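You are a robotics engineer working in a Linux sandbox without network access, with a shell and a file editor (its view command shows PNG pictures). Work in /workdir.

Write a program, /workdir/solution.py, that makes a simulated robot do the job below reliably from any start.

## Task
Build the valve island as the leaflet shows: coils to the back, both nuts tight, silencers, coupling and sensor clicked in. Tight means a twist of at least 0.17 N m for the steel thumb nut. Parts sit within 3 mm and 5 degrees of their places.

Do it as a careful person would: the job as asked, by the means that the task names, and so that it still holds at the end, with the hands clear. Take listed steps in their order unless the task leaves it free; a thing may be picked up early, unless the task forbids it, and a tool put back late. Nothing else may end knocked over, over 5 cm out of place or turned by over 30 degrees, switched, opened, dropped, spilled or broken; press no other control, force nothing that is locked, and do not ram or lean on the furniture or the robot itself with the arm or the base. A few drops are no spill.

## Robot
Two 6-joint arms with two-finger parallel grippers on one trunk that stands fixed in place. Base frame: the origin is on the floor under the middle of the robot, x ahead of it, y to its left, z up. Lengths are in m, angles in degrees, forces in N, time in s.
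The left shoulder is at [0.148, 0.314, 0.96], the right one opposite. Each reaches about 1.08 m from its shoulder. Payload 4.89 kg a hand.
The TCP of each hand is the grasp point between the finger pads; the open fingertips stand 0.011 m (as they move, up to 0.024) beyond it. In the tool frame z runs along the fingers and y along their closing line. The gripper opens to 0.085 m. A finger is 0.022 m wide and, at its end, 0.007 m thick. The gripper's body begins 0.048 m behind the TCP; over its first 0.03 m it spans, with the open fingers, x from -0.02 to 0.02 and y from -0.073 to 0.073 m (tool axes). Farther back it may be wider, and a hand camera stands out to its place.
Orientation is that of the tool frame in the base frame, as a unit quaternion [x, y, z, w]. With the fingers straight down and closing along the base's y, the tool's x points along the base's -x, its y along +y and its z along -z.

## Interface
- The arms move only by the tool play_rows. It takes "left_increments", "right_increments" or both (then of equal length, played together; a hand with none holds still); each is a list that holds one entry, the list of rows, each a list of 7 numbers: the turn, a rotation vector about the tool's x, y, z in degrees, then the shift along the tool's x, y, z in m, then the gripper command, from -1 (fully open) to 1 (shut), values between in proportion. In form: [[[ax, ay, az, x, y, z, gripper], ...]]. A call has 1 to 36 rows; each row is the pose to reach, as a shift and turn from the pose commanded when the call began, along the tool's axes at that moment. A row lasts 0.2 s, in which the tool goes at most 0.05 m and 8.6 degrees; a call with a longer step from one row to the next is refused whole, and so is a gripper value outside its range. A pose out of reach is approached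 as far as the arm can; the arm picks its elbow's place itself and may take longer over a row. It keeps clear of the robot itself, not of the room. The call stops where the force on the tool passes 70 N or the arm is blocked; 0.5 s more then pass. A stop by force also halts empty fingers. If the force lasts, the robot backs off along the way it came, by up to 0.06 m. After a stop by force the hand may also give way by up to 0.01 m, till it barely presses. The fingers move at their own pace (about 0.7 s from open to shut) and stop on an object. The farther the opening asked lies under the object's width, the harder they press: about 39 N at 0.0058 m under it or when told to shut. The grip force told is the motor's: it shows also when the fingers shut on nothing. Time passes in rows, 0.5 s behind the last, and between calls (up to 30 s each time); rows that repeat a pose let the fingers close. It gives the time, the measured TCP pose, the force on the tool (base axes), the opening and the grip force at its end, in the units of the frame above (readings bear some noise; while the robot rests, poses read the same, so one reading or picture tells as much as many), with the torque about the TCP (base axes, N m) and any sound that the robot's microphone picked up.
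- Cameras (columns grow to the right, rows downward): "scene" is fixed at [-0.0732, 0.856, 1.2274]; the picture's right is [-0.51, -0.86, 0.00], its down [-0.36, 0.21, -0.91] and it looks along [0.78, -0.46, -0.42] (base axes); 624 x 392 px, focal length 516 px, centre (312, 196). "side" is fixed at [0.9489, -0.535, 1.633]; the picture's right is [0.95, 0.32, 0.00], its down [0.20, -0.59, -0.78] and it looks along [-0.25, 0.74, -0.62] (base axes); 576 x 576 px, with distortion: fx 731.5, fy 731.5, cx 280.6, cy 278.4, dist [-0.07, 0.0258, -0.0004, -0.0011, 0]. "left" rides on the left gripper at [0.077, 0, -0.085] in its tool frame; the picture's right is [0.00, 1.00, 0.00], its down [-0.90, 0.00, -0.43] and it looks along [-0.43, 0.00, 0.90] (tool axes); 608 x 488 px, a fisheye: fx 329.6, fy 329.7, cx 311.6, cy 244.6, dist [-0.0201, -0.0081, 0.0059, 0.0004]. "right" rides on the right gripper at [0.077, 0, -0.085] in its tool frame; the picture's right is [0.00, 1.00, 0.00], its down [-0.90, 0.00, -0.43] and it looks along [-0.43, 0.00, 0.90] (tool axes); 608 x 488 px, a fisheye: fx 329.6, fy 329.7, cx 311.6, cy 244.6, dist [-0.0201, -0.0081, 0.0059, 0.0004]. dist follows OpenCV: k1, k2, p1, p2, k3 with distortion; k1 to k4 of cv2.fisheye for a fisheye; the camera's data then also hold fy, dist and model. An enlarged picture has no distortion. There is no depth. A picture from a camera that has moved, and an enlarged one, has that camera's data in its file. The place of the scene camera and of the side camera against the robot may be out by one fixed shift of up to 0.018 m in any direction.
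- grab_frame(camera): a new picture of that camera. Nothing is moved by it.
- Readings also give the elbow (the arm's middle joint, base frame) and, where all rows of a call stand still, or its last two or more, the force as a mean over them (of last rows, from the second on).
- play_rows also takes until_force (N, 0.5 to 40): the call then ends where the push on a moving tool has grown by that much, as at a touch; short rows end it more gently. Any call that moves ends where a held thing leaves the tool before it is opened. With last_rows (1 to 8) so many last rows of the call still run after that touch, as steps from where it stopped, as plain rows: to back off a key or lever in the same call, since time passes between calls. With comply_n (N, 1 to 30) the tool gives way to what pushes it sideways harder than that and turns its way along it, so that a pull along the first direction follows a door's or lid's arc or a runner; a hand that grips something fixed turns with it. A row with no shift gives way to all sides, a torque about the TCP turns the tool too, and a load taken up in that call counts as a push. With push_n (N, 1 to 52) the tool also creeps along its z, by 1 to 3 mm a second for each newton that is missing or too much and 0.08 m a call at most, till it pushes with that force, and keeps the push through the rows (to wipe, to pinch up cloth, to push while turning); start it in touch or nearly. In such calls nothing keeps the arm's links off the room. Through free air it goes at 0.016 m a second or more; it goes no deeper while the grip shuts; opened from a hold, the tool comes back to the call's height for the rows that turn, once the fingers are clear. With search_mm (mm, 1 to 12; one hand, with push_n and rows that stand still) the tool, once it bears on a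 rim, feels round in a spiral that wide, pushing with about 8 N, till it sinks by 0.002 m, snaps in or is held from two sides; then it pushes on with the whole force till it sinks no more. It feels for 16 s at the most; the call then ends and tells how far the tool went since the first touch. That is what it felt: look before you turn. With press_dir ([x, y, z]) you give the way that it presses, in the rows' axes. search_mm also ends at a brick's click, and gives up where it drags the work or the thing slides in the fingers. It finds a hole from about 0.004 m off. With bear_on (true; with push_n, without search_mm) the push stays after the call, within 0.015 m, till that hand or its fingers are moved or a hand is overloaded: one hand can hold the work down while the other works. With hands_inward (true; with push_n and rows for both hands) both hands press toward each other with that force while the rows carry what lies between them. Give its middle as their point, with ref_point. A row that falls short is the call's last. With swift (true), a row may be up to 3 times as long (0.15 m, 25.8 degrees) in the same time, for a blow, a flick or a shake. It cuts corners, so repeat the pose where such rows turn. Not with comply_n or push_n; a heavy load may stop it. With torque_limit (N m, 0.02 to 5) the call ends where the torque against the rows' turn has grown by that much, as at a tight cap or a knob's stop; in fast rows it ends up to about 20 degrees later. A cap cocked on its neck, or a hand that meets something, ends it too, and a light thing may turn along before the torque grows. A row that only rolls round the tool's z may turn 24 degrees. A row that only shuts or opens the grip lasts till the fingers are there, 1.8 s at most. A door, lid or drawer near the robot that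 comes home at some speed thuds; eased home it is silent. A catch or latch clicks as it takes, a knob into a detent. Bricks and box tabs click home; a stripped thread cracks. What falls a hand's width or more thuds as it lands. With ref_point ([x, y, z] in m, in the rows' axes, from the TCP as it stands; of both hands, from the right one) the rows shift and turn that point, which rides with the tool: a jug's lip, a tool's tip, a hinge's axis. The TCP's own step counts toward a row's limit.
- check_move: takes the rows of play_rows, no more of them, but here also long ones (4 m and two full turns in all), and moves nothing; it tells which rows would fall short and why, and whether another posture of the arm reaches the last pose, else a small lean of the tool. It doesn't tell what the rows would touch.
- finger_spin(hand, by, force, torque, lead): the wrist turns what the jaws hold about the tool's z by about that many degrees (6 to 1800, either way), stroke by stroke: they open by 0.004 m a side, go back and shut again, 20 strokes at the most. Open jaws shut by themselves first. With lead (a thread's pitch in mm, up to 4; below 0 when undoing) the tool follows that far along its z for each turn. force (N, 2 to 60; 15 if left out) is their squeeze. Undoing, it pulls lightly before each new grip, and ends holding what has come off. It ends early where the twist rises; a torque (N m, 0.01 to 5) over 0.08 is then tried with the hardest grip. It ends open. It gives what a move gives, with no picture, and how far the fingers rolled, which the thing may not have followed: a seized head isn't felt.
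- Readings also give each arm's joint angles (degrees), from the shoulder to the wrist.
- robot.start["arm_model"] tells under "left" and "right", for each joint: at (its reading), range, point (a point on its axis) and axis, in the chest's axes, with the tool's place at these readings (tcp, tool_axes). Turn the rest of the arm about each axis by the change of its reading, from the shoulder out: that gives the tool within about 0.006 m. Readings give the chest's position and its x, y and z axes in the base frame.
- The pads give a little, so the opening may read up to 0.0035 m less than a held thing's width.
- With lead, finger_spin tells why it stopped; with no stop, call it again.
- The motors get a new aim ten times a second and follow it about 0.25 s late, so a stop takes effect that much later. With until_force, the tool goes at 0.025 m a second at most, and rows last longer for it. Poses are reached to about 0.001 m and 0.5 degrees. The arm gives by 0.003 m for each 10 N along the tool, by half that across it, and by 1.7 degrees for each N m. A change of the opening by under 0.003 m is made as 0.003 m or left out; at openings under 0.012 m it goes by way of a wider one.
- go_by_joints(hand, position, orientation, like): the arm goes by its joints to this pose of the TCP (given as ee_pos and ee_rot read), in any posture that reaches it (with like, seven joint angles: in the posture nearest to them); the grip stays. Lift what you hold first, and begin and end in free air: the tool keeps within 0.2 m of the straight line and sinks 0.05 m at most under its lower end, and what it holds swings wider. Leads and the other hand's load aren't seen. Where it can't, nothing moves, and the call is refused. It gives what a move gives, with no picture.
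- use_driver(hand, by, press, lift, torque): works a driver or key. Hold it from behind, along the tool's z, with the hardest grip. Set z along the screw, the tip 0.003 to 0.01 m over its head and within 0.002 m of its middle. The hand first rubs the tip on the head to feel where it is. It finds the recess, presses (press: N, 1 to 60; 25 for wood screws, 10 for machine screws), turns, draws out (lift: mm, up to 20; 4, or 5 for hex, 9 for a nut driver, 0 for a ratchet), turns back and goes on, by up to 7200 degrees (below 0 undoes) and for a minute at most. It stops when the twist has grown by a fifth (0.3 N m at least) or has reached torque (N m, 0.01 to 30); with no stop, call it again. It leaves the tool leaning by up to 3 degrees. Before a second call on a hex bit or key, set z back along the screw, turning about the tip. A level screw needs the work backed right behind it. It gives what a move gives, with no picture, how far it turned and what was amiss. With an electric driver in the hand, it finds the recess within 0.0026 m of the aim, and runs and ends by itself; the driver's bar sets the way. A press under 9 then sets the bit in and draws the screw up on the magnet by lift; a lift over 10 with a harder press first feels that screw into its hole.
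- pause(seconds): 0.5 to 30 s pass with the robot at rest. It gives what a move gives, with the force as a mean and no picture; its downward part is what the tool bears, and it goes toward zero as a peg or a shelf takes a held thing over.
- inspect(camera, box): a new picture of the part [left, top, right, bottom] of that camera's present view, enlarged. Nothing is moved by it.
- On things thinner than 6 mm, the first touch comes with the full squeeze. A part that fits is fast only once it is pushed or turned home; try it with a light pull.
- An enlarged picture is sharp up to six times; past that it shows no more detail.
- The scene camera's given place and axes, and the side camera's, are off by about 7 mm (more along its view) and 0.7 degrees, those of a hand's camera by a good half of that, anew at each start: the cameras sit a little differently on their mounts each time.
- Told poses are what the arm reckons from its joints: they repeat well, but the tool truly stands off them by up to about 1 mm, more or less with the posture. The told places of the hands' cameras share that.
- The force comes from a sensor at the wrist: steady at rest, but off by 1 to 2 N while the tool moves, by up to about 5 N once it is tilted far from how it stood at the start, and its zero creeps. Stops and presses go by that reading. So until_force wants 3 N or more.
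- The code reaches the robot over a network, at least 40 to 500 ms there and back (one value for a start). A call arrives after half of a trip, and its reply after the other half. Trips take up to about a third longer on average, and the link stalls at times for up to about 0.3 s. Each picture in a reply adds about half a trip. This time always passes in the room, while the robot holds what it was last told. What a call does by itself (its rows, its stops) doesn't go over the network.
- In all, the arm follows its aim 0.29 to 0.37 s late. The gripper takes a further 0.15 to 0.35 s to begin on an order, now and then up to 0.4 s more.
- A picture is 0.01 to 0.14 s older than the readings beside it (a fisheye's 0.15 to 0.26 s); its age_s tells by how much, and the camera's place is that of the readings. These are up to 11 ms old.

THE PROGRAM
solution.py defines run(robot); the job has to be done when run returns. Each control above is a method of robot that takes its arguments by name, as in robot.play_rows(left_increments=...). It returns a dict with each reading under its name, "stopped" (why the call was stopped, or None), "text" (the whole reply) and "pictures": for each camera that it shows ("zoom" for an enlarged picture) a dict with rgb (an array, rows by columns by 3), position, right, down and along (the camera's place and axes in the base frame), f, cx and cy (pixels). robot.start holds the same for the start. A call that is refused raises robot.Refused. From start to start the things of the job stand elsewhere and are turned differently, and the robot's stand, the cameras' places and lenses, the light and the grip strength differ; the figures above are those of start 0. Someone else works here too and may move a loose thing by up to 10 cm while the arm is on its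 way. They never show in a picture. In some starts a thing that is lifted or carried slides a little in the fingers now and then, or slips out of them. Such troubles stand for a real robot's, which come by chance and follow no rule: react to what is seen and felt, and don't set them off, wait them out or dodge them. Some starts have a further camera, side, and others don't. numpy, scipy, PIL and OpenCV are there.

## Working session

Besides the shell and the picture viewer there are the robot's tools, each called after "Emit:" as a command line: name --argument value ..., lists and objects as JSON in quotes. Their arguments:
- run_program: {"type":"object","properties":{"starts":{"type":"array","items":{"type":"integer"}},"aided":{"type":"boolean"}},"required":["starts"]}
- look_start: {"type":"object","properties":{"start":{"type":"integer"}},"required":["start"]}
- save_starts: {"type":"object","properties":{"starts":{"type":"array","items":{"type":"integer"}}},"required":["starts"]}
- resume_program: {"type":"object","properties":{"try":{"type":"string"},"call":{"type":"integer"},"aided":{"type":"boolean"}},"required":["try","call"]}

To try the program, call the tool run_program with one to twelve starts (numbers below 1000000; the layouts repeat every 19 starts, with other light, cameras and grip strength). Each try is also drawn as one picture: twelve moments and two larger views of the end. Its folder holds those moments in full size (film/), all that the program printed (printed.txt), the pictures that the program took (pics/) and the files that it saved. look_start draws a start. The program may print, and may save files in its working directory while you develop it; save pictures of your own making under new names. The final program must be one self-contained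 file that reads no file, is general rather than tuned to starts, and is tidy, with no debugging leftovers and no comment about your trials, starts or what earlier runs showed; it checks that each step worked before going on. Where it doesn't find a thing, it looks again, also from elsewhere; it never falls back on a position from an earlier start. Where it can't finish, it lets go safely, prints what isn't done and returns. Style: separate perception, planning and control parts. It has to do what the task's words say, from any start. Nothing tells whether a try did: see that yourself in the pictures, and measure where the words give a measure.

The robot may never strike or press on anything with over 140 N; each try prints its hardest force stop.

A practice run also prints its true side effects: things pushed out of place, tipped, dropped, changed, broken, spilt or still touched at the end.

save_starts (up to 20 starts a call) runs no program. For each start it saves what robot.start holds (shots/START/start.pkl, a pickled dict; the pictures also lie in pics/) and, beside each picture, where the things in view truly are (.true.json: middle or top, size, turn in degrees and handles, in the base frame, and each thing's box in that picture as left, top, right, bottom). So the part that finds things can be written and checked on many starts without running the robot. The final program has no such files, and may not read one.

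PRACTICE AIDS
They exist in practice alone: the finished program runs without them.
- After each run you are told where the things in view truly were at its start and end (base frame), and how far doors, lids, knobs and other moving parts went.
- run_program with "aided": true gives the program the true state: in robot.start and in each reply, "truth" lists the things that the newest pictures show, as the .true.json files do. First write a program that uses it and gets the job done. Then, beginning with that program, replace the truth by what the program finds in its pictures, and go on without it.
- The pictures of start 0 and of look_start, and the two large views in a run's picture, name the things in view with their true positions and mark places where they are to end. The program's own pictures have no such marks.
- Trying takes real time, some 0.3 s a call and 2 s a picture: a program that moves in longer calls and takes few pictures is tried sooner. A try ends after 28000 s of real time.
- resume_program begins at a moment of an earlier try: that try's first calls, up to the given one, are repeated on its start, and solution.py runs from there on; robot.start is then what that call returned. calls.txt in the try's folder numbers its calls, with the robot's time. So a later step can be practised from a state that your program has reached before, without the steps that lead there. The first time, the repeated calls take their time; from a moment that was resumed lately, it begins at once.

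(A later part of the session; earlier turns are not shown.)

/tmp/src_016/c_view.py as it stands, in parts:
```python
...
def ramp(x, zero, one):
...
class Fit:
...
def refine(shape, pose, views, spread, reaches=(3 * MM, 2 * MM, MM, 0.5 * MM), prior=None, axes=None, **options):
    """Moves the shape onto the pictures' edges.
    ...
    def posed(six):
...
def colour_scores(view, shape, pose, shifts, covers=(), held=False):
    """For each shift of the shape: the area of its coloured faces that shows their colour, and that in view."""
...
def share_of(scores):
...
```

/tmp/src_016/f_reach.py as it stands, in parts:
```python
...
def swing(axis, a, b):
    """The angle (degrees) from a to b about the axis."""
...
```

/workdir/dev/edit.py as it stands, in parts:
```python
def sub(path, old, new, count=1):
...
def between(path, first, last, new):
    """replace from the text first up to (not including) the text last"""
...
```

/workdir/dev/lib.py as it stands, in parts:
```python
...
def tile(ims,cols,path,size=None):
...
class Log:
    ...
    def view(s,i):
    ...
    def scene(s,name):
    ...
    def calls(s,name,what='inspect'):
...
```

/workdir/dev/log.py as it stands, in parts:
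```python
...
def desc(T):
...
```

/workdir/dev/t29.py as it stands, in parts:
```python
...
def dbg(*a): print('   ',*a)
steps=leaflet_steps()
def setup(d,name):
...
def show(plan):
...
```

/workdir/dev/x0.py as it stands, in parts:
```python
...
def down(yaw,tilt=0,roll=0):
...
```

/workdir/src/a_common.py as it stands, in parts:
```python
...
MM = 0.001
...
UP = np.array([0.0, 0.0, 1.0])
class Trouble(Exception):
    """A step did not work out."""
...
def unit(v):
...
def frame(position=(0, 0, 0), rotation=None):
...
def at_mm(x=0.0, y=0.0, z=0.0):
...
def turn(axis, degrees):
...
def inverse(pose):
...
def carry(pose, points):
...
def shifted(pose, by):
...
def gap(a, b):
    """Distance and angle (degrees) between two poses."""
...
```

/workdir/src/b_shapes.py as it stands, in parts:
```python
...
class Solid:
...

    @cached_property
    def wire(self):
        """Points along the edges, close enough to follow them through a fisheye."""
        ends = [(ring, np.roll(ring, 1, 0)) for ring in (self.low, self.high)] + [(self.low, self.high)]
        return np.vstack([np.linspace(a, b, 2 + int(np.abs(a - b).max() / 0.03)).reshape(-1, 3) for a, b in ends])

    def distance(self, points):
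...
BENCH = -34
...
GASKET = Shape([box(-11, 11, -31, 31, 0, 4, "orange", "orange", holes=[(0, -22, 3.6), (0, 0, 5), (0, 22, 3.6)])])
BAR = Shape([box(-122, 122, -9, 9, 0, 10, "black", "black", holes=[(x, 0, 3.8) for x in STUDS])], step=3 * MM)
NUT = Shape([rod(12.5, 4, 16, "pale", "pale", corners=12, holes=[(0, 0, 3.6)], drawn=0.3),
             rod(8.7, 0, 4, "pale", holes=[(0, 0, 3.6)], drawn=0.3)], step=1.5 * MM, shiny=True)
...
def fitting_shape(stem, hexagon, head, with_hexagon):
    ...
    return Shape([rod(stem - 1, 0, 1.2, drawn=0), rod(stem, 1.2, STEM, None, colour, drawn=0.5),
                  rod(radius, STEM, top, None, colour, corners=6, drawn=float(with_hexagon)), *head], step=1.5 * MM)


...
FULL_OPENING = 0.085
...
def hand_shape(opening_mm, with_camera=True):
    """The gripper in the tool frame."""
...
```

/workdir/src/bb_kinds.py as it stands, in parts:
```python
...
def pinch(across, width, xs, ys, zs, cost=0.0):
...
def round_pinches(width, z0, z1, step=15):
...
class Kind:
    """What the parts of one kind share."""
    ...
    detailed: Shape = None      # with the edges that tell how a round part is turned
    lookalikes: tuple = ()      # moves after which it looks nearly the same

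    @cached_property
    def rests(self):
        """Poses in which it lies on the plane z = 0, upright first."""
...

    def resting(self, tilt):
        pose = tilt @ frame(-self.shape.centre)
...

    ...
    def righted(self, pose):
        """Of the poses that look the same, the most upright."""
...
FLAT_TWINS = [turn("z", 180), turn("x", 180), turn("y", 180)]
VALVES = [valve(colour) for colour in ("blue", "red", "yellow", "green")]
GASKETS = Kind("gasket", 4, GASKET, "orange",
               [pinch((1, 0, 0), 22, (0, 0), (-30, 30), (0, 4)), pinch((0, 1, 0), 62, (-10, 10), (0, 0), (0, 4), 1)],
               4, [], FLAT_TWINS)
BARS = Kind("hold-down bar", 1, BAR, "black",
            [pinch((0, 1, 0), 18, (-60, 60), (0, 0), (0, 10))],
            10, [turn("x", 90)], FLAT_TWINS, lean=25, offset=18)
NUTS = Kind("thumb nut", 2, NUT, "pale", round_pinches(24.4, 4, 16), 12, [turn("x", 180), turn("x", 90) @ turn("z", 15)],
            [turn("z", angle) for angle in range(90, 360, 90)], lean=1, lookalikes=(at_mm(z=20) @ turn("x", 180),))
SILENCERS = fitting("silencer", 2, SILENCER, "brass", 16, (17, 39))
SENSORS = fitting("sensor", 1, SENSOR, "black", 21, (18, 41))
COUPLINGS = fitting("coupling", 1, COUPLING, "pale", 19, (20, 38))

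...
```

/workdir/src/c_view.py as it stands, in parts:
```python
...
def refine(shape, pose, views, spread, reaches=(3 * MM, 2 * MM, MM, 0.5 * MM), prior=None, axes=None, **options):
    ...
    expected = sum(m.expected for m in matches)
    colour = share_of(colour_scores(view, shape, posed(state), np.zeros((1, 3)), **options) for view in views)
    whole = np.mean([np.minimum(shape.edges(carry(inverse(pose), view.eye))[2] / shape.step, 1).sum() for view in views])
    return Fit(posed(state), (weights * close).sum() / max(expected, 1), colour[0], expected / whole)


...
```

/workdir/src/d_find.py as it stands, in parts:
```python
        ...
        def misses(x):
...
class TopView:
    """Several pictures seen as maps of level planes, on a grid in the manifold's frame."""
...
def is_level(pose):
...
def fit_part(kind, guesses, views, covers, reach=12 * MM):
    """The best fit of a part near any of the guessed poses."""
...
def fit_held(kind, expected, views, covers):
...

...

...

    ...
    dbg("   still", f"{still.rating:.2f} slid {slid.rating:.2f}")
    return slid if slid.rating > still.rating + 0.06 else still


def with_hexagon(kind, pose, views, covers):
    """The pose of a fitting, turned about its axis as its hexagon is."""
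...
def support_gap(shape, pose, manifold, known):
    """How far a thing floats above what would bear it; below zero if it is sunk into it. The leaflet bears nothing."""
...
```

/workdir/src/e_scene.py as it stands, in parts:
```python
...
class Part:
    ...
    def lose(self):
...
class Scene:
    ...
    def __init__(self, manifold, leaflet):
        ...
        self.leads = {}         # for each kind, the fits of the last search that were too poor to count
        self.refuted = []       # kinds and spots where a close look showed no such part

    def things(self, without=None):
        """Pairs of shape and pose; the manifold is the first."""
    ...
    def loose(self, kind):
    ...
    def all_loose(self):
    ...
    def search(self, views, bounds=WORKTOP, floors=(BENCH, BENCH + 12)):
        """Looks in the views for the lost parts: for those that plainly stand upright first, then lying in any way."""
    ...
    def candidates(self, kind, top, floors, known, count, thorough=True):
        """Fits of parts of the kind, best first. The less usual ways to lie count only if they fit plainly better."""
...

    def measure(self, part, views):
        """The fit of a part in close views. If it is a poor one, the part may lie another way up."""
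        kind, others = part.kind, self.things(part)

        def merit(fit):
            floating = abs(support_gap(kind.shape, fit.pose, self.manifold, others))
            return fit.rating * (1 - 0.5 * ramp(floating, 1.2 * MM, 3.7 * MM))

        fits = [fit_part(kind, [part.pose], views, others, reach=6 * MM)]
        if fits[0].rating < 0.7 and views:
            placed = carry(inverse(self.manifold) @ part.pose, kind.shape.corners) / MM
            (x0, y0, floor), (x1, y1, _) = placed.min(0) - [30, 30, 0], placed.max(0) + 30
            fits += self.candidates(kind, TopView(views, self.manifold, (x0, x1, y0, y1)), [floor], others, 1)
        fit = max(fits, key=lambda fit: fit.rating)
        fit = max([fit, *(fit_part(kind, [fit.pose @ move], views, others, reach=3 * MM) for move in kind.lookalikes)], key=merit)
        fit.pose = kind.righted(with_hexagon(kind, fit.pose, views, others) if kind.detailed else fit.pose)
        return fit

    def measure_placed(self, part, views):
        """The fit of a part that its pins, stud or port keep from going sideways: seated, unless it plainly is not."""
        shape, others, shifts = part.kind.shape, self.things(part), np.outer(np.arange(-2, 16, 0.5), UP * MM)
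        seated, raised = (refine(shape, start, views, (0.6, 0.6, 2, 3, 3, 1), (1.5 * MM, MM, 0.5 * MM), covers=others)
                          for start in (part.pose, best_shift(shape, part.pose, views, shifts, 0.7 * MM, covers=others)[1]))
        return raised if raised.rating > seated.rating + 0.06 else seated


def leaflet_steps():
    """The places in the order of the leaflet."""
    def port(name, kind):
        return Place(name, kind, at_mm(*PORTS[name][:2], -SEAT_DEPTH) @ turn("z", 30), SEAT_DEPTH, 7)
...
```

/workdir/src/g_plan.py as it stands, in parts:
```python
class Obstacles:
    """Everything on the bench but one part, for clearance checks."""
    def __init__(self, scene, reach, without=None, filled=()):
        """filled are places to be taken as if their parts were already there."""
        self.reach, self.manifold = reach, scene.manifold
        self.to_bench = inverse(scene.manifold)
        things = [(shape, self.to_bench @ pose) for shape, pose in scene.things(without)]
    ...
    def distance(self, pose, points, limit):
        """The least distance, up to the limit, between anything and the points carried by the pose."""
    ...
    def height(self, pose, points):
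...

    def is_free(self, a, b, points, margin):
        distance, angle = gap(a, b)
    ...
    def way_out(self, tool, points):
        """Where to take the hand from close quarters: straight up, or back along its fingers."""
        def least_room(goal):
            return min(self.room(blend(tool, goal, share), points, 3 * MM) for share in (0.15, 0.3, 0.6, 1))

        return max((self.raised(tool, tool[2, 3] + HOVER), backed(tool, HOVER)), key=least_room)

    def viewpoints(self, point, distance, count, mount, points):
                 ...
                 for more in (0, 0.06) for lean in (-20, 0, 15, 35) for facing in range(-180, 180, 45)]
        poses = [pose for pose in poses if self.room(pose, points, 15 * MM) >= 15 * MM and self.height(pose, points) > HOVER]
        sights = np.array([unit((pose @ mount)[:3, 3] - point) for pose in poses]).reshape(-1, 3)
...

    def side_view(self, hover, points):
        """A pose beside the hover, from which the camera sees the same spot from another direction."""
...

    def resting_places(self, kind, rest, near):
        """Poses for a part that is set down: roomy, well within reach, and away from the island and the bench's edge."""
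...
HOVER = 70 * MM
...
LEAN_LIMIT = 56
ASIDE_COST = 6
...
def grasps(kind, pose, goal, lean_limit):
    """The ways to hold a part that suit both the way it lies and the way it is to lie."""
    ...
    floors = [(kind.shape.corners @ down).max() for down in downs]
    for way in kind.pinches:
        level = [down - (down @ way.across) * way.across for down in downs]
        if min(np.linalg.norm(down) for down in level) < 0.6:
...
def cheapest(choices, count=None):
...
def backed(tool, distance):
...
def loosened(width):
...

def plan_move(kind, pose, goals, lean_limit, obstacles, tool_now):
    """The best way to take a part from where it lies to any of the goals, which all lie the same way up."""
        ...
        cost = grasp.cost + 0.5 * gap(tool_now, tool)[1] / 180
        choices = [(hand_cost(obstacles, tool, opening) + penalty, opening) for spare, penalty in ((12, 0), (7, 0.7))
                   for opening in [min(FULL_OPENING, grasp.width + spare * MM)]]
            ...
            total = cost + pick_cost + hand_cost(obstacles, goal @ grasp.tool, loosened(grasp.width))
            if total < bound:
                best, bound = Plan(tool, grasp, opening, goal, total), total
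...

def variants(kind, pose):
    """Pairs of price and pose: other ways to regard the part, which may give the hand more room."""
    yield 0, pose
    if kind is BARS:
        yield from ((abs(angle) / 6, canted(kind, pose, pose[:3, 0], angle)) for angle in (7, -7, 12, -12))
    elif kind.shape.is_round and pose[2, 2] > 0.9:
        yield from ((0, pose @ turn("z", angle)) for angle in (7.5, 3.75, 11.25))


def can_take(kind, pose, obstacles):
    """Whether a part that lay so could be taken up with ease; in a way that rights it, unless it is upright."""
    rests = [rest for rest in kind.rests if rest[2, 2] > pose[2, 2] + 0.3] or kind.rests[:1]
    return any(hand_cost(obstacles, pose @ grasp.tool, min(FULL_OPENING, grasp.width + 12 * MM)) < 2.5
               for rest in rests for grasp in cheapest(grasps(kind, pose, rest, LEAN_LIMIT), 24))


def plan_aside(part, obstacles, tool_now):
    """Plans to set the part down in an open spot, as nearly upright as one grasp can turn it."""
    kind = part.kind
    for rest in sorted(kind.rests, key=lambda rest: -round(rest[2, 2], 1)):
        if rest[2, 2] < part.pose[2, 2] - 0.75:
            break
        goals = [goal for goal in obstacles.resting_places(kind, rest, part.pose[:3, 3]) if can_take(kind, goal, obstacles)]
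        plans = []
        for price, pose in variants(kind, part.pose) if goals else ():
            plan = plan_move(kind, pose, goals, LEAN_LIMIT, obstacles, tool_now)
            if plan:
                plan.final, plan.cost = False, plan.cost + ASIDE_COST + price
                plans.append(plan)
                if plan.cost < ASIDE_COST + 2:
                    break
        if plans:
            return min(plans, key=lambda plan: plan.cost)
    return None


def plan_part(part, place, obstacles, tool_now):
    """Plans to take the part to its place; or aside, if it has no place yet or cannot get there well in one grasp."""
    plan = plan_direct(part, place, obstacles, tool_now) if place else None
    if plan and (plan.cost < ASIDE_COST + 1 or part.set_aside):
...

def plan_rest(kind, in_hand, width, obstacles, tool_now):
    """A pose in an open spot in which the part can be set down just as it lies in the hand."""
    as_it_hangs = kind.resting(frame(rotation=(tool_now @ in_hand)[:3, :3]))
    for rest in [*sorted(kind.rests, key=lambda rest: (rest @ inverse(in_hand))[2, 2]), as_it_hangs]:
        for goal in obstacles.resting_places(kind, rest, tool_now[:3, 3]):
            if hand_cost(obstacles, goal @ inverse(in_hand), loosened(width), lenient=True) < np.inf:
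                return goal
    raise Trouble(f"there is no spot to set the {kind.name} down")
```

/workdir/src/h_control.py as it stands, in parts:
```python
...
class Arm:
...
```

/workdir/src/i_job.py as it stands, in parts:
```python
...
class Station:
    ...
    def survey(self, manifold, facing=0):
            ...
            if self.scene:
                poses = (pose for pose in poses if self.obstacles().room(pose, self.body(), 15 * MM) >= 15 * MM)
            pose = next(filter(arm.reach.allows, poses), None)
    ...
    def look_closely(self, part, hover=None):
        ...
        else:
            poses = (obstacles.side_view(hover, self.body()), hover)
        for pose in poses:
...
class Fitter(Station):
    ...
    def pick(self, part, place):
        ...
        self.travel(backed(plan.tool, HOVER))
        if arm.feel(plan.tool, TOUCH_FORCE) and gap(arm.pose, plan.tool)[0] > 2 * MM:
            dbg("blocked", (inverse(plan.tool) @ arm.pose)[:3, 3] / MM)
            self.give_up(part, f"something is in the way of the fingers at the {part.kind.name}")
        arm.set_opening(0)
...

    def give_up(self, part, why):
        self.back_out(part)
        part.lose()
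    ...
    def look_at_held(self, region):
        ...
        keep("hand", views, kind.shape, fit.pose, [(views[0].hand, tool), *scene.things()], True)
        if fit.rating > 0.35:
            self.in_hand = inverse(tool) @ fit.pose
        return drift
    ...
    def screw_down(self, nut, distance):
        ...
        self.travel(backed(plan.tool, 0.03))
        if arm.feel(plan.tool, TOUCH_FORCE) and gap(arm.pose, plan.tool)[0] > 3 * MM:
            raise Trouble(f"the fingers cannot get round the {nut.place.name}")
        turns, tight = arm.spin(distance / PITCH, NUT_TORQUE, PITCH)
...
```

```bash
cd /workdir && f(){ awk -v a="$2" '$0 ~ "^== "a {p=1} p' runs/018_start$1/dbg.txt | grep -v -E "still|#" | cut -c1-175 | head -$3; }; echo 2003; f 2003 hold 32; echo 1996; f 1996 "gasket 2" 28
```

```text
2003
== hold-down bar  call 393 t 1066 cpu 412 rss 337
close hold-down bar 0.71 s0.71 c0.89 [478.3 819.4 731.4] yaw 0.0 tilt 0.1 moved [-6.7  -0.58 14.69] ERR [-5.78 -5.09 11.39] tyaw 180.0 ttilt 0
plan cost 0.5 w18 lean 10 [-14.51   0.    26.39] True
shut 0.0 26.7 [0.2, 0.2, 0.1] [-0.72 -0.14 -0.07]
TROUBLE the fingers did not close on the hold-down bar as planned 
search hold-down bar False 0.75 [-359.8   81.2  -35.6] yaw 44.8 tilt 0.1
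close hold-down bar 0.64 s0.64 c0.85 [484.8 820.8 717.5] yaw -0.1 tilt 0.0 moved [-0.51  0.55  0.21] ERR [-2.11  0.4  -2.53] tyaw 180.0 ttilt 0
plan cost 0.7 w18 lean 10 [14.51  0.   26.39] True
blocked [-0.31 -0.05 -2.84]
TROUBLE something is in the way of the fingers at the hold-down bar 
search hold-down bar False 0.82 [-359.6   81.2  -34.4] yaw 44.7 tilt 0.1
close hold-down bar 0.70 s0.70 c0.86 [484.8 820.7 717.5] yaw -0.1 tilt 0.1 moved [-0.54  0.67 -0.9 ] ERR [-2.04  0.39 -2.5 ] tyaw 180.0 ttilt 0
plan cost 0.7 w18 lean 10 [14.51  0.   26.39] True
blocked [ 0.34  0.1  -2.47]
TROUBLE something is in the way of the fingers at the hold-down bar 
search hold-down bar False 0.80 [-360.    81.1  -35.2] yaw 44.7 tilt 0.0
close hold-down bar 0.69 s0.69 c0.84 [484.9 820.6 717.5] yaw -0.0 tilt 0.0 moved [-0.19  0.35 -0.1 ] ERR [-1.93  0.34 -2.52] tyaw 180.0 ttilt 0
plan cost 0.7 w18 lean 10 [14.51  0.   26.39] True
blocked [-0.04  0.19 -2.59]
TROUBLE something is in the way of the fingers at the hold-down bar 
search hold-down bar False 0.70 [-360.4   81.2  -36. ] yaw 44.5 tilt 0.2
close hold-down bar 0.67 s0.67 c0.84 [484.7 820.7 717.6] yaw -0.1 tilt 0.2 moved [-0.15  0.12  0.75] ERR [-2.18  0.28 -2.41] tyaw 180.0 ttilt 0
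plan cost 0.7 w18 lean 10 [14.51  0.   26.39] True
blocked [-0.07  0.09 -2.44]
TROUBLE something is in the way of the fingers at the hold-down bar 
search hold-down bar False 0.76 [-360.    81.1  -35.3] yaw 44.7 tilt 0.1
close hold-down bar 0.68 s0.68 c0.87 [484.7 820.7 717.3] yaw -0.0 tilt 0.0 moved [-0.34  0.45 -0.22] ERR [-2.14  0.33 -2.73] tyaw 180.0 ttilt 0
plan cost 0.7 w18 lean 10 [14.33  0.   27.37] True
shut 18.0 34.7 [0.3, 1.9, 0.9] [ 0.38 -0.37 -2.44]
in hand 0.63 s0.63 c0.98 [-1.04 -0.12  0.77] [-0.06  0.58 -0.05] ERR [-1.85  0.48 -2.27] tyaw -45.0 ttilt 0 base s0.95 seen 0.23
down [ 0.34 -0.1  -0.07] [0.4, 1.1, 0.8]
placed 0.94 [-0.25 -0.02 -2.43] [-0.33  1.08 -0.04] ERR [-2.33  1.53 -1.19] tyaw -45.0 ttilt 0
1996
== gasket 2  call 55 t 134 cpu 71 rss 297
close gasket 1.00 s1.00 c1.00 [589.9 404.6 732.5] yaw -45.1 tilt 0.1 moved [0.36 0.14 0.06] ERR [-0.5   0.33 -1.54] tyaw -45.0 ttilt 0
plan cost 0.4 w22 lean 10 [ 0.    4.27 26.23] True
shut 22.1 40.0 [0.2, -0.1, 0.2] [-0.2  -0.36 -0.24]
DROPPED gasket [   2.7 -134.3   49.4] yaw -0.8 tilt 14.1
TROUBLE the gasket slipped out of the fingers 
search gasket False 0.77 [ -15.5 -137.6  -31.9] yaw 10.0 tilt 2.6
close gasket 1.00 s1.00 c1.00 [483.  503.4 718.2] yaw 119.6 tilt 0.1 moved [ 0.13  0.27 -0.34] ERR [-0.28  0.31 -1.8 ] tyaw -60.0 ttilt 0
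plan cost 1.1 w22 lean 10 [ 0.    8.33 26.23] True
blocked [-0.26 -0.53 -1.97]
TROUBLE something is in the way of the fingers at the gasket 
search gasket False 0.75 [-139.2 -145.8  -34.8] yaw 164.5 tilt 0.0
close gasket 1.00 s1.00 c1.00 [483.  503.3 718.6] yaw 119.6 tilt 0.1 moved [0.09 0.07 0.34] ERR [-0.22  0.22 -1.44] tyaw -60.0 ttilt 0
plan cost 1.0 w22 lean 10 [ 0.    4.27 26.23] True
blocked [-0.61  0.33 -2.04]
TROUBLE something is in the way of the fingers at the gasket 
search gasket False 0.74 [-139.  -146.   -34.7] yaw 164.5 tilt 0.3
close gasket 1.00 s1.00 c1.00 [483.  503.3 718.5] yaw 119.7 tilt 0.3 moved [0.11 0.25 0.2 ] ERR [-0.22  0.22 -1.52] tyaw -60.0 ttilt 0
plan cost 1.0 w22 lean 10 [ 0.    4.27 26.24] True
blocked [-0.05 -0.   -2.32]
TROUBLE something is in the way of the fingers at the gasket 
search gasket False 0.75 [-139.1 -145.7  -34.8] yaw 164.6 tilt 1.4
close gasket 1.00 s1.00 c1.00 [483.1 503.4 718. ] yaw 119.7 tilt 1.4 moved [ 0.13  0.09 -0.16] ERR [-0.2   0.37 -1.95] tyaw -60.0 ttilt 0
plan cost 0.9 w22 lean 10 [ 0.    4.3  26.36] True
blocked [ 0.15 -0.03 -2.17]
TROUBLE something is in the way of the fingers at the gasket 
search gasket False 0.74 [-139.1 -145.9  -34.6] yaw 164.5 tilt 1.0
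close gasket 1.00 s1.00 c1.00 [483.1 503.3 718.3] yaw 119.6 tilt 0.9 moved [ 0.2   0.05 -0.13] ERR [-0.15  0.25 -1.74] tyaw -60.0 ttilt 0
```

```bash
cd /workdir && cat > dev/t31.py <<'E'
exec(open('/workdir/dev/t29.py').read().split('if __name__')[0])
L,sc,reach,now=setup('runs/018_start1997','coupling'); part=sc.loose(COUPLINGS)[0]
for p in sc.all_loose(): print(p.kind.name,desc(inverse(L.M)@p.pose))
I=L.calls('coupling'); print(I)
V=[L.view(i) for i in I[2:4]]
x,y=-254.6,-6.2; part.lose(); sc.search([L.view(i) for i in L.calls('coupling','grab_frame')[:4]],bounds=(x-100,x+100,y-100,y+100)); part.pose=sc.measure(part,V).pose
print(desc(inverse(L.M)@part.pose),(inverse(L.M)@part.pose)[:3,2])
pickle.dump(part.pose,open('/tmp/c.pkl','wb'))
ob=Obstacles(sc,reach,part); kind=COUPLINGS
for rest in kind.rests:
    G=ob.resting_places(kind,rest,part.pose[:3,3]); g2=[g for g in G if can_take(kind,g,ob)]; gr=cheapest(grasps(kind,part.pose,rest,LEAN_LIMIT))
    print(rest[2,2].round(1),len(G),len(g2),len(gr),sum(hand_cost(ob,part.pose@g.tool,0.031)<np.inf for g in gr), [np.round((inverse(L.M)@g)[:2,3]*1000) for g in G[::8]])
fs=sorted(glob.glob('runs/018_start1997/k*.jpg'))[-12:]
tile([cv2.imread(f) for f in fs],4,'/tmp/a.png',size=400)
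E
python3 dev/t31.py
```

```text
hold-down bar [-340.92    0.08  -34.77] yaw 90.13 tilt 0.19
coupling [-373.47   22.3   -34.94] yaw -2.04 tilt 0.02
thumb nut [ 290.72 -160.22  -34.47] yaw 15.44 tilt 0.04
thumb nut [231.08 228.86 -12.97] yaw -4.22 tilt 169.79
[435, 437, 456, 458, 460, 466, 468, 474, 476, 482, 484, 486, 488, 490, 498, 499]
    search coupling True 0.69 [-255.58   -6.5   -24.45] yaw -143.51 tilt 90.02
[-254.3    -5.69  -23.75] yaw -140.95 tilt 90.03 [-0.63  0.78 -0.  ]
1.0 32 32 44 0 [array([-260.,    0.]), array([-260.,  -60.]), array([-240., -100.]), array([-200., -120.])]
0.0 32 22 38 24 [array([-260.,   -1.]), array([-260.,  -41.]), array([-260.,  -81.]), array([-220., -101.])]
-1.0 32 27 36 13 [array([-260.,    0.]), array([-260.,  -60.]), array([-240., -100.]), array([-200., -120.])]
```

View /tmp/a.png

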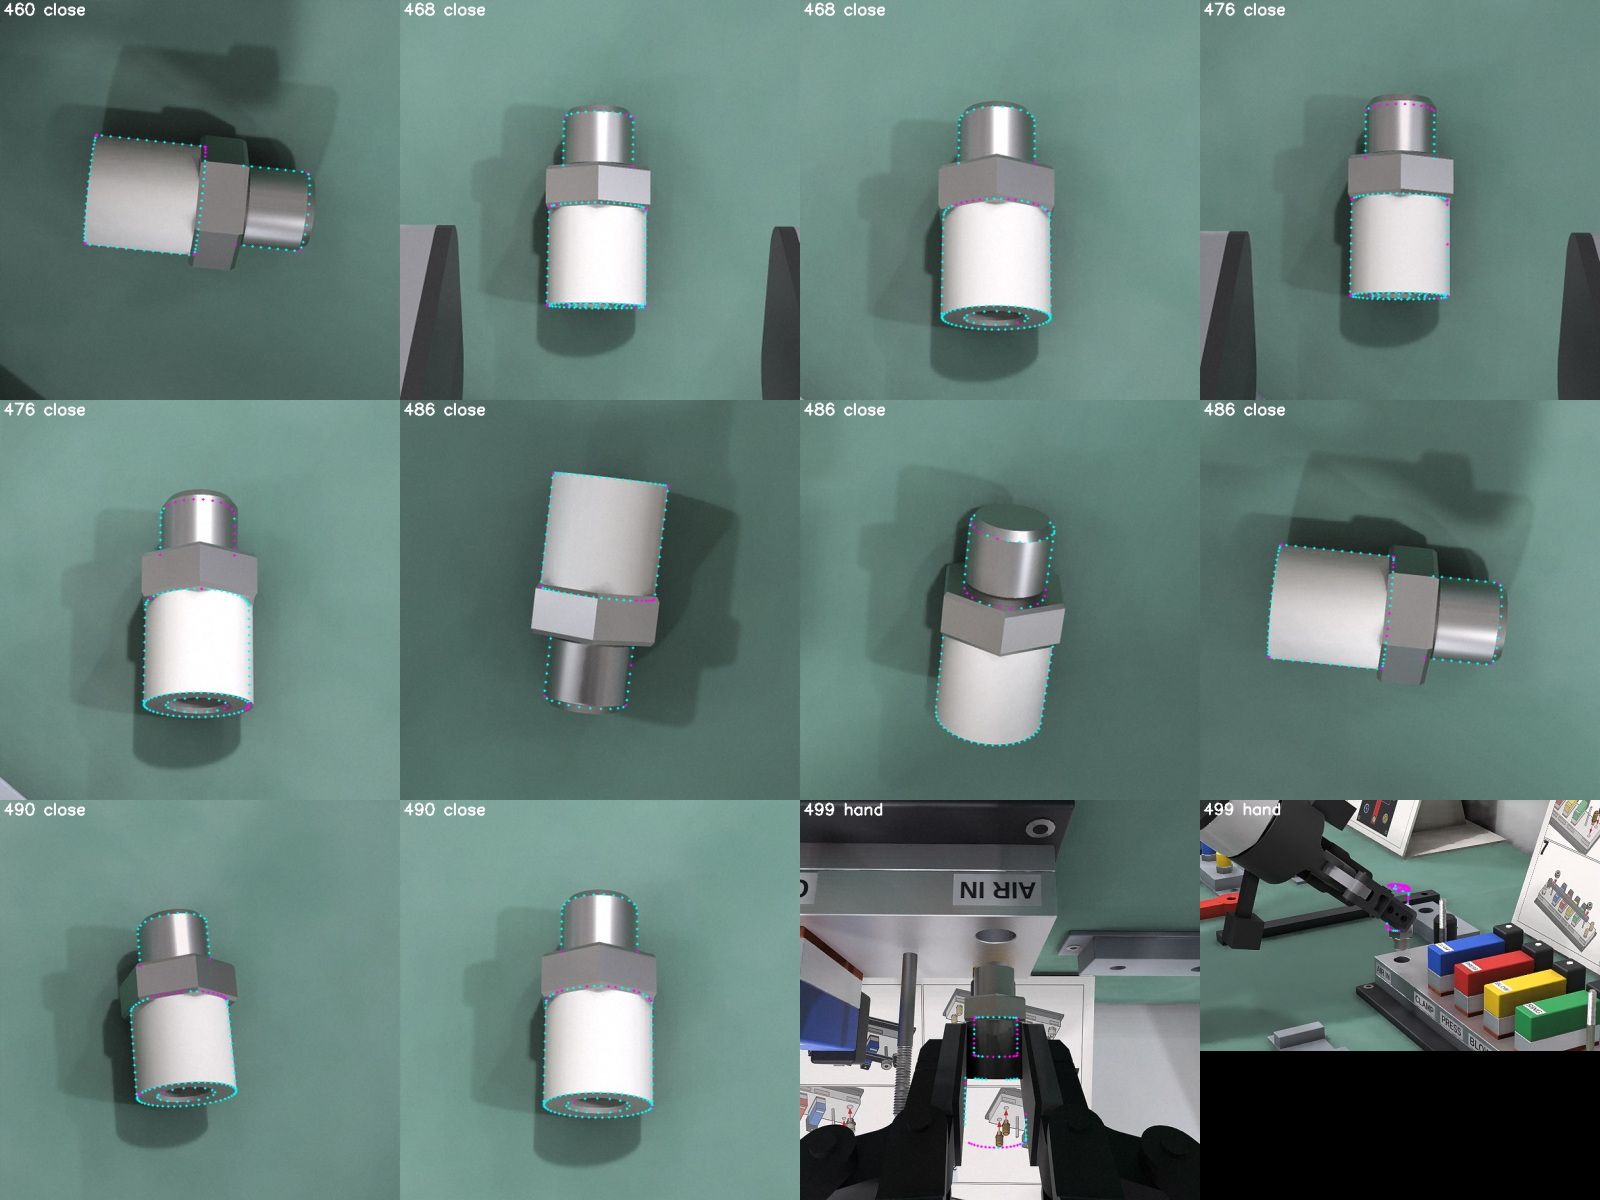

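```bash
cd /workdir && cat > dev/t32.py <<'E'
exec(open('/workdir/dev/t29.py').read().split('if __name__')[0])
L,sc,reach,now=setup('runs/018_start1997','coupling'); part=sc.loose(COUPLINGS)[0]
P=pickle.load(open('/tmp/c.pkl','rb')); ob=Obstacles(sc,reach,part)
for spin in range(0,60,8):
    part.pose=P@turn('z',spin); print(spin,end=' '); show(plan_part(part,steps[11],ob,now))
    gr=cheapest(grasps(COUPLINGS,part.pose,COUPLINGS.rests[1],LEAN_LIMIT)); print('     ',len(gr),sum(hand_cost(ob,part.pose@g.tool,0.031)<np.inf for g in gr))
E
python3 dev/t32.py; grep -h -B1 "^in hand" runs/01[468]*/dbg.txt | grep -v "^--" | paste - - | awk '{print $2,$4,$8,$9}' | sort -n | head -24 | tr '\n' '|'
```

```text
0 cost 6.6 lean 15/15 False [ 1.08 -4.02 29.  ] goal [-260.    -79.    -24.04] yaw 180.00 tilt 90.00
      38 24
8 cost 6.4 lean 7/15 False [ 1.08 -4.02 29.  ] goal [-260.    -79.    -24.04] yaw 180.00 tilt 90.00
      60 30
16 cost 6.3 lean 1/15 False [ 1.34 -4.99 29.  ] goal [-260.    -79.    -24.04] yaw 180.00 tilt 90.00
      96 52
24 cost 6.2 lean 6/0 False [ 0.   -5.12 29.  ] goal [-260.    -79.    -24.04] yaw 180.00 tilt 90.00
      130 84
32 cost 6.1 lean 2/0 False [ 0.   -8.87 29.  ] goal [-260.    -79.    -24.04] yaw 180.00 tilt 90.00
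      148 106
40 cost 6.3 lean 10/0 False [ 0.   -6.34 29.  ] goal [-260.    -79.    -24.04] yaw 180.00 tilt 90.00
      108 62
48 cost 6.7 lean 40/50 True [-0.48 -1.79 27.44] goal [-142.5  -22.   -11.8] yaw -150.00 tilt 0.00
      66 34
56 cost 6.5 lean 11/15 False [-1.34 -4.99 29.  ] goal [-220.   -139.    -24.04] yaw 180.00 tilt 90.00
      52 30
0.14 0.36 s0.36 c0.76|0.36 0.35 s0.81 c0.28|0.39 0.70 s0.70 c0.95|0.40 0.49 s0.86 c0.39|0.47 0.94 s0.94 c0.94|0.52 0.25 s0.69 c0.54|0.55 0.54 s0.55 c0.94|0.55 0.63 s0.63 c0.96|0.57 0.62 s0.57 c0.98|0.58 0.79 s0.79 c0.87|0.59 0.52 s0.59 c0.86|0.60 0.65 s0.78 c0.56|0.60 0.79 s0.79 c0.92|0.61 0.70 s0.70 c0.90|0.62 0.64 s0.62 c0.80|0.62 0.80 s0.80 c0.96|0.63 0.34 s0.76 c0.61|0.63 0.68 s0.63 c0.98|0.64 0.37 s0.79 c0.60|0.64 0.63 s0.64 c0.88|0.64 0.65 s0.64 c0.89|0.64 0.73 s0.73 c0.91|0.65 0.63 s0.65 c0.92|0.65 0.65 s0.65 c0.79|
```

```bash
cd /workdir && python3 - <<'E'
exec(open('dev/edit.py').read())
# shiny coupling, neutral colour when no coloured face shows
sub('b_shapes.py','''corners=6, drawn=float(with_hexagon)), *head], step=1.5 * MM)''','''corners=6, drawn=float(with_hexagon)), *head],
                 step=1.5 * MM, shiny=colour is None)''')
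sub('c_view.py','''    colour = share_of(colour_scores(view, shape, posed(state), np.zeros((1, 3)), **options) for view in views)
''','''    agreeing, seen = sum(colour_scores(view, shape, posed(state), np.zeros((1, 3)), **options) for view in views)[:, 0]
    colour = (agreeing + 5 * MM ** 2) / (seen + 5 * MM ** 2)
''')
sub('c_view.py','max(expected, 1), colour[0], expected / whole)','max(expected, 1), colour, expected / whole)')
sub('d_find.py','return slid if slid.rating > still.rating + 0.06 else still','return slid if slid.rating > still.rating + 0.06 and slid.support > 0.5 else still')
sub('i_job.py','''        if fit.rating > 0.35:
            self.in_hand''','''        if fit.support > 0.45 and fit.rating > 0.3:
            self.in_hand''')
# settled fits
between('e_scene.py','    def measure(self','    def measure_placed','''    def measure(self, part, views):
        """The fit of a part in close views. If it is a poor one, the part may lie another way up."""
        kind, others = part.kind, self.things(part)

        def floating(pose):
            return support_gap(kind.shape, pose, self.manifold, others)

        def merit(fit):
            return fit.rating * (1 - 0.5 * ramp(abs(floating(fit.pose)), 1.2 * MM, 3.7 * MM))

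        def settled(pose):
            tilt = 0.3 if is_level(pose) else 3
            start = shifted(pose, -UP * floating(pose))
            return refine(kind.shape, start, views, (6, 6, 0.05, tilt, tilt, 5), covers=others)

        fits = [fit_part(kind, [part.pose], views, others, reach=6 * MM)]
        if fits[0].rating < 0.7 and views:
            placed = carry(inverse(self.manifold) @ part.pose, kind.shape.corners) / MM
            (x0, y0, floor), (x1, y1, _) = placed.min(0) - [30, 30, 0], placed.max(0) + 30
            fits += self.candidates(kind, TopView(views, self.manifold, (x0, x1, y0, y1)), [floor], others, 1)
        fits = [max(fits, key=lambda fit: fit.rating)]
        fits += [fit_part(kind, [fits[0].pose @ move], views, others, reach=3 * MM) for move in kind.lookalikes]
        fit = max(fits, key=merit)
        if views and abs(floating(fit.pose)) > 1.2 * MM:
            fit = max(fit, settled(fit.pose), settled(part.pose), key=merit)
        fit.pose = kind.righted(with_hexagon(kind, fit.pose, views, others) if kind.detailed else fit.pose)
        return fit

''')
sub('e_scene.py','''        self.refuted = []       # kinds and spots where a close look showed no such part
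''','''        self.refuted = []       # kinds and spots where a close look showed no such part
        self.misses = []        # tool poses in which the fingers failed to take a part
''')
# planning
sub('g_plan.py','''        self.reach, self.manifold = reach, scene.manifold
''','''        self.reach, self.manifold, self.misses = reach, scene.manifold, scene.misses
''')
sub('g_plan.py','''        """Where to take the hand from close quarters: straight up, or back along its fingers."""
''','''        """Where to take the hand from close quarters: straight up, or back along its fingers."""
        if abs(tool[2, 1]) > 0.5:
            return backed(tool, HOVER)

''')
between('g_plan.py','    def side_view(self','    def resting_places','''    def side_view(self, hover, points, sideways=False):
        """A pose beside the hover, from which the camera sees the same spot from another direction."""
        steps = ((-95, 0, -15), (0, 70, -15), (0, -70, -15), (-70, 50, -40), (-70, -50, -40), (60, 0, -30), (0, 0, -60))
        poses = (hover @ at_mm(*step) for step in sorted(steps, key=lambda step: sideways and not step[1]))
        return next((pose for pose in poses if self.is_roomy(pose, points, 0.06)), hover)

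''')
sub('g_plan.py','''    def is_free(self, a, b, points, margin):''','''    def is_roomy(self, tool, points, height=0.0):
        return self.room(tool, points, 15 * MM) >= 15 * MM and self.height(tool, points) > height

    def is_free(self, a, b, points, margin):''')
sub('g_plan.py','''if self.room(pose, points, 15 * MM) >= 15 * MM and self.height(pose, points) > HOVER]''','''if self.is_roomy(pose, points, HOVER)]''')
sub('i_job.py','''if self.obstacles().room(pose, self.body(), 15 * MM) >= 15 * MM)''','''if self.obstacles().is_roomy(pose, self.body()))''')
sub('i_job.py','''poses = (obstacles.side_view(hover, self.body()), hover)''','''poses = (obstacles.side_view(hover, self.body(), sideways=kind is BARS), hover)''')
sub('g_plan.py','''    for way in kind.pinches:
        level =''','''    ways = list(kind.pinches)
    if kind.detailed and abs(pose[2, 2]) < 0.8:
        ways.append(replace(ways[0], across=unit(np.cross(UP, downs[0]))))
    for way in ways:
        level =''')
sub('g_plan.py','''def plan_move(kind,''','''def pick_cost(obstacles, tool, opening):
    """As hand_cost, and more if the fingertips come close to something, or have failed just there before."""
    cost = hand_cost(obstacles, tool, opening)
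    if cost < np.inf:
        room = obstacles.distance(tool, hand_shape(round(opening / MM)).skin, 3 * MM)
        cost += 0.15 * (3 - room / MM) ** 2
        cost += 2 * sum(gap(tool, miss)[0] < 6 * MM and abs(tool[:3, 1] @ miss[:3, 1]) > 0.95 for miss in obstacles.misses)
    return cost


def plan_move(kind,''')
between('g_plan.py','        choices = [(hand_cost(','            if total < bound:','''        openings = [(min(FULL_OPENING, grasp.width + spare * MM), penalty) for spare, penalty in ((12, 0), (7, 0.7))]
        cost, opening = min((cost + penalty + pick_cost(obstacles, tool, opening), opening) for opening, penalty in openings)
        for goal in goals if cost < bound else ():
            total = cost + hand_cost(obstacles, goal @ grasp.tool, loosened(grasp.width))
''')
between('g_plan.py','def variants(','def plan_part(','''def variants(kind, pose):
    """Pairs of price and pose: the ways to regard the part, some of which may give the hand more room."""
    if kind.shape.is_round and abs(pose[2, 2]) < 0.8:
        pose = pose @ turn("z", swing(UP, kind.resting(kind.falls[0])[2, :3], pose[2, :3]))
    yield 0, pose
    if kind is BARS and pose[2, 2] > 0.9:
        yield from ((abs(angle) / 6, canted(kind, pose, pose[:3, 0], angle)) for angle in (7, -7, 12, -12))
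    elif kind.shape.is_round and pose[2, 2] > 0.9:
        yield from ((0, pose @ turn("z", angle)) for angle in (7.5, 3.75, 11.25))


def can_take(kind, pose, obstacles):
    """Whether a part that lay so could be taken up with ease; in a way that rights it, unless it is upright."""
    rests = [rest for rest in kind.releases if rest[2, 2] > pose[2, 2] + 0.3] or kind.rests[:1]
    return any(hand_cost(obstacles, pose @ grasp.tool, min(FULL_OPENING, grasp.width + 12 * MM)) < 2.5
               for rest in rests for grasp in cheapest(grasps(kind, pose, rest, LEAN_LIMIT), 24))


def plan_aside(part, obstacles, tool_now):
    """Plans to set the part down in an open spot, as nearly upright as one grasp can turn it."""
    kind = part.kind
    for rest in kind.releases:
        if rest[2, 2] < part.pose[2, 2] - 0.75 or 0.5 < rest[2, 2] < 0.9 and part.pose[2, 2] > 0.5:
            continue
        goals = obstacles.resting_places(kind, rest, part.pose[:3, 3])
        goals, plans = [goal for goal in goals if can_take(kind, goal, obstacles)], []
        for price, pose in variants(kind, part.pose) if goals else ():
            plan = plan_move(kind, pose, goals, LEAN_LIMIT, obstacles, tool_now)
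            if plan:
                plan.final, plan.cost = False, plan.cost + ASIDE_COST + price
                plans.append(plan)
                if plan.cost < ASIDE_COST + 2:
                    break
        if plans:
            return min(plans, key=lambda plan: plan.cost)
    return None


''')
between('g_plan.py','def plan_rest(',None,'''def plan_rest(kind, in_hand, width, obstacles, tool_now):
    """A pose in an open spot in which the part can be set down just as it lies in the hand, or else nearly down."""
    as_it_hangs = kind.resting(frame(rotation=(tool_now @ in_hand)[:3, :3]))
    rests = [*sorted(kind.rests, key=lambda rest: (rest @ inverse(in_hand))[2, 2]), as_it_hangs]
    goals = [goal for rest in rests for goal in obstacles.resting_places(kind, rest, tool_now[:3, 3])]
    for goal in (shifted(goal, UP * rise * MM) for rise in (0, 5, 12, 25) for goal in goals):
        if hand_cost(obstacles, goal @ inverse(in_hand), loosened(width), lenient=True) < np.inf:
            return goal
    raise Trouble(f"there is no spot to set the {kind.name} down")
''')
sub('bb_kinds.py','''    lookalikes: tuple = ()      # moves after which it looks nearly the same
''','''    lookalikes: tuple = ()      # moves after which it looks nearly the same
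    slants: tuple = ()          # turns from upright in which it is let go so that it falls flat
''')
sub('bb_kinds.py','''    def resting(self, tilt):''','''    @cached_property
    def releases(self):
        """Poses in which it can be let go on the plane z = 0, the more upright ones first."""
        return sorted([*self.rests, *map(self.resting, self.slants)], key=lambda rest: -round(rest[2, 2], 1))

    def resting(self, tilt):''')
between('bb_kinds.py','GASKETS = Kind(','SILENCERS = ','''GASKETS = Kind("gasket", 4, GASKET, "orange",
               [pinch((1, 0, 0), 22, (0, 0), (-30, 30), (0, 4)), pinch((0, 1, 0), 62, (-10, 10), (0, 0), (0, 4), 1),
                pinch((0, 0, 1), 4, (-11, 11), (-30, 30), (2, 2))],
               4, [], FLAT_TWINS, slants=(turn("y", 50), turn("y", -50)))
BARS = Kind("hold-down bar", 1, BAR, "black",
            [pinch((0, 1, 0), 18, (-60, 60), (0, 0), (0, 10)), pinch((0, 0, 1), 10, (-60, 60), (-9, 9), (5, 5))],
            10, [turn("x", 90)], FLAT_TWINS, lean=25, offset=18, slants=(turn("x", 50), turn("x", -50)))
NUTS = Kind("thumb nut", 2, NUT, "pale", round_pinches(24.4, 4, 16), 12,
            [turn("x", 90) @ turn("z", 15), turn("x", 180)], [turn("z", angle) for angle in (90, 180, 270)],
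            lean=1, lookalikes=(at_mm(z=20) @ turn("x", 180),))
''')
sub('i_job.py','''gap(arm.pose, plan.tool)[0] > 2 * MM:
            dbg("blocked"''','''gap(arm.pose, plan.tool)[0] > 3 * MM:
            dbg("blocked"''')
sub('i_job.py','''    def give_up(self, part, why):
''','''    def give_up(self, part, plan, why):
        self.scene.misses.append(plan.tool)
''')
import re
s=open('src/i_job.py').read(); s=s.replace('self.give_up(part, f','self.give_up(part, plan, f'); open('src/i_job.py','w').write(s)
E
python3 dev/names.py; sed -i 's/range(0,60,8)/range(0,180,25)/; /gr=cheapest/d' dev/t32.py; python3 dev/t32.py; cat > dev/t33.py <<'E'
exec(open('/workdir/dev/t29.py').read().split('if __name__')[0])
for d,name,kind,i,pose in (('runs/018_start2004','gasket 4',GASKETS,3,None),('runs/018_start1998','hold-down bar',BARS,12,at_mm(4.6,91,-25)@turn('z',176.6)@turn('x',90))):
    L,sc,reach,now=setup(d,name); part=sc.loose(kind)[0]; t=time.time()
    if pose is not None: part.pose=L.M@pose
    print(d,desc(inverse(L.M)@part.pose))
    p=plan_part(part,steps[i],Obstacles(sc,reach,part),now); show(p); print(time.time()-t)
    if p: print('tips', carry(p.goal@p.grasp.tool,hand_shape(round(loosened(p.grasp.width)/MM)).corners)[:,2].min()-L.M[2,3]-BENCH*MM)
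E
python3 dev/t33.py
```

```text
unused: ['_sys', 'valve']
unused methods: []
0 cost 6.1 lean 0/0 False [ 0.   -3.25 29.  ] goal [-260.    -79.    -24.04] yaw 180.00 tilt 90.00
25 cost 6.1 lean 0/0 False [ 0.   -3.25 29.  ] goal [-260.    -79.    -24.04] yaw 180.00 tilt 90.00
50 cost 6.1 lean 0/0 False [ 0.   -3.25 29.  ] goal [-260.    -79.    -24.04] yaw 180.00 tilt 90.00
75 cost 6.1 lean 0/0 False [ 0.   -3.25 29.  ] goal [-260.    -79.    -24.04] yaw 180.00 tilt 90.00
100 cost 6.1 lean 0/0 False [ 0.   -3.25 29.  ] goal [-260.    -79.    -24.04] yaw 180.00 tilt 90.00
125 cost 6.1 lean 0/0 False [ 0.   -3.25 29.  ] goal [-260.    -79.    -24.04] yaw 180.00 tilt 90.00
150 cost 6.1 lean 0/0 False [ 0.   -3.25 29.  ] goal [-260.    -79.    -24.04] yaw 180.00 tilt 90.00
175 cost 6.1 lean 0/0 False [ 0.   -3.25 29.  ] goal [-260.    -79.    -24.04] yaw 180.00 tilt 90.00
runs/018_start2004 [  1.86 -78.99 -22.4 ] yaw 161.36 tilt 89.35
cost 7.8 lean 9/41 False [ 8.78 -1.55  2.  ] goal [-281.08 -121.08  -25.57] yaw -135.00 tilt 50.00
3.915579319000244
tips 0.0068598346386871956
runs/018_start1998 [  4.6  91.  -25. ] yaw 176.60 tilt 90.00
cost 13.8 lean 45/45 False [-58.54   4.8    5.  ] goal [-343.54   -3.54  -25.  ] yaw 135.00 tilt 90.00
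15.474275827407837
tips 0.006077510072826059
```

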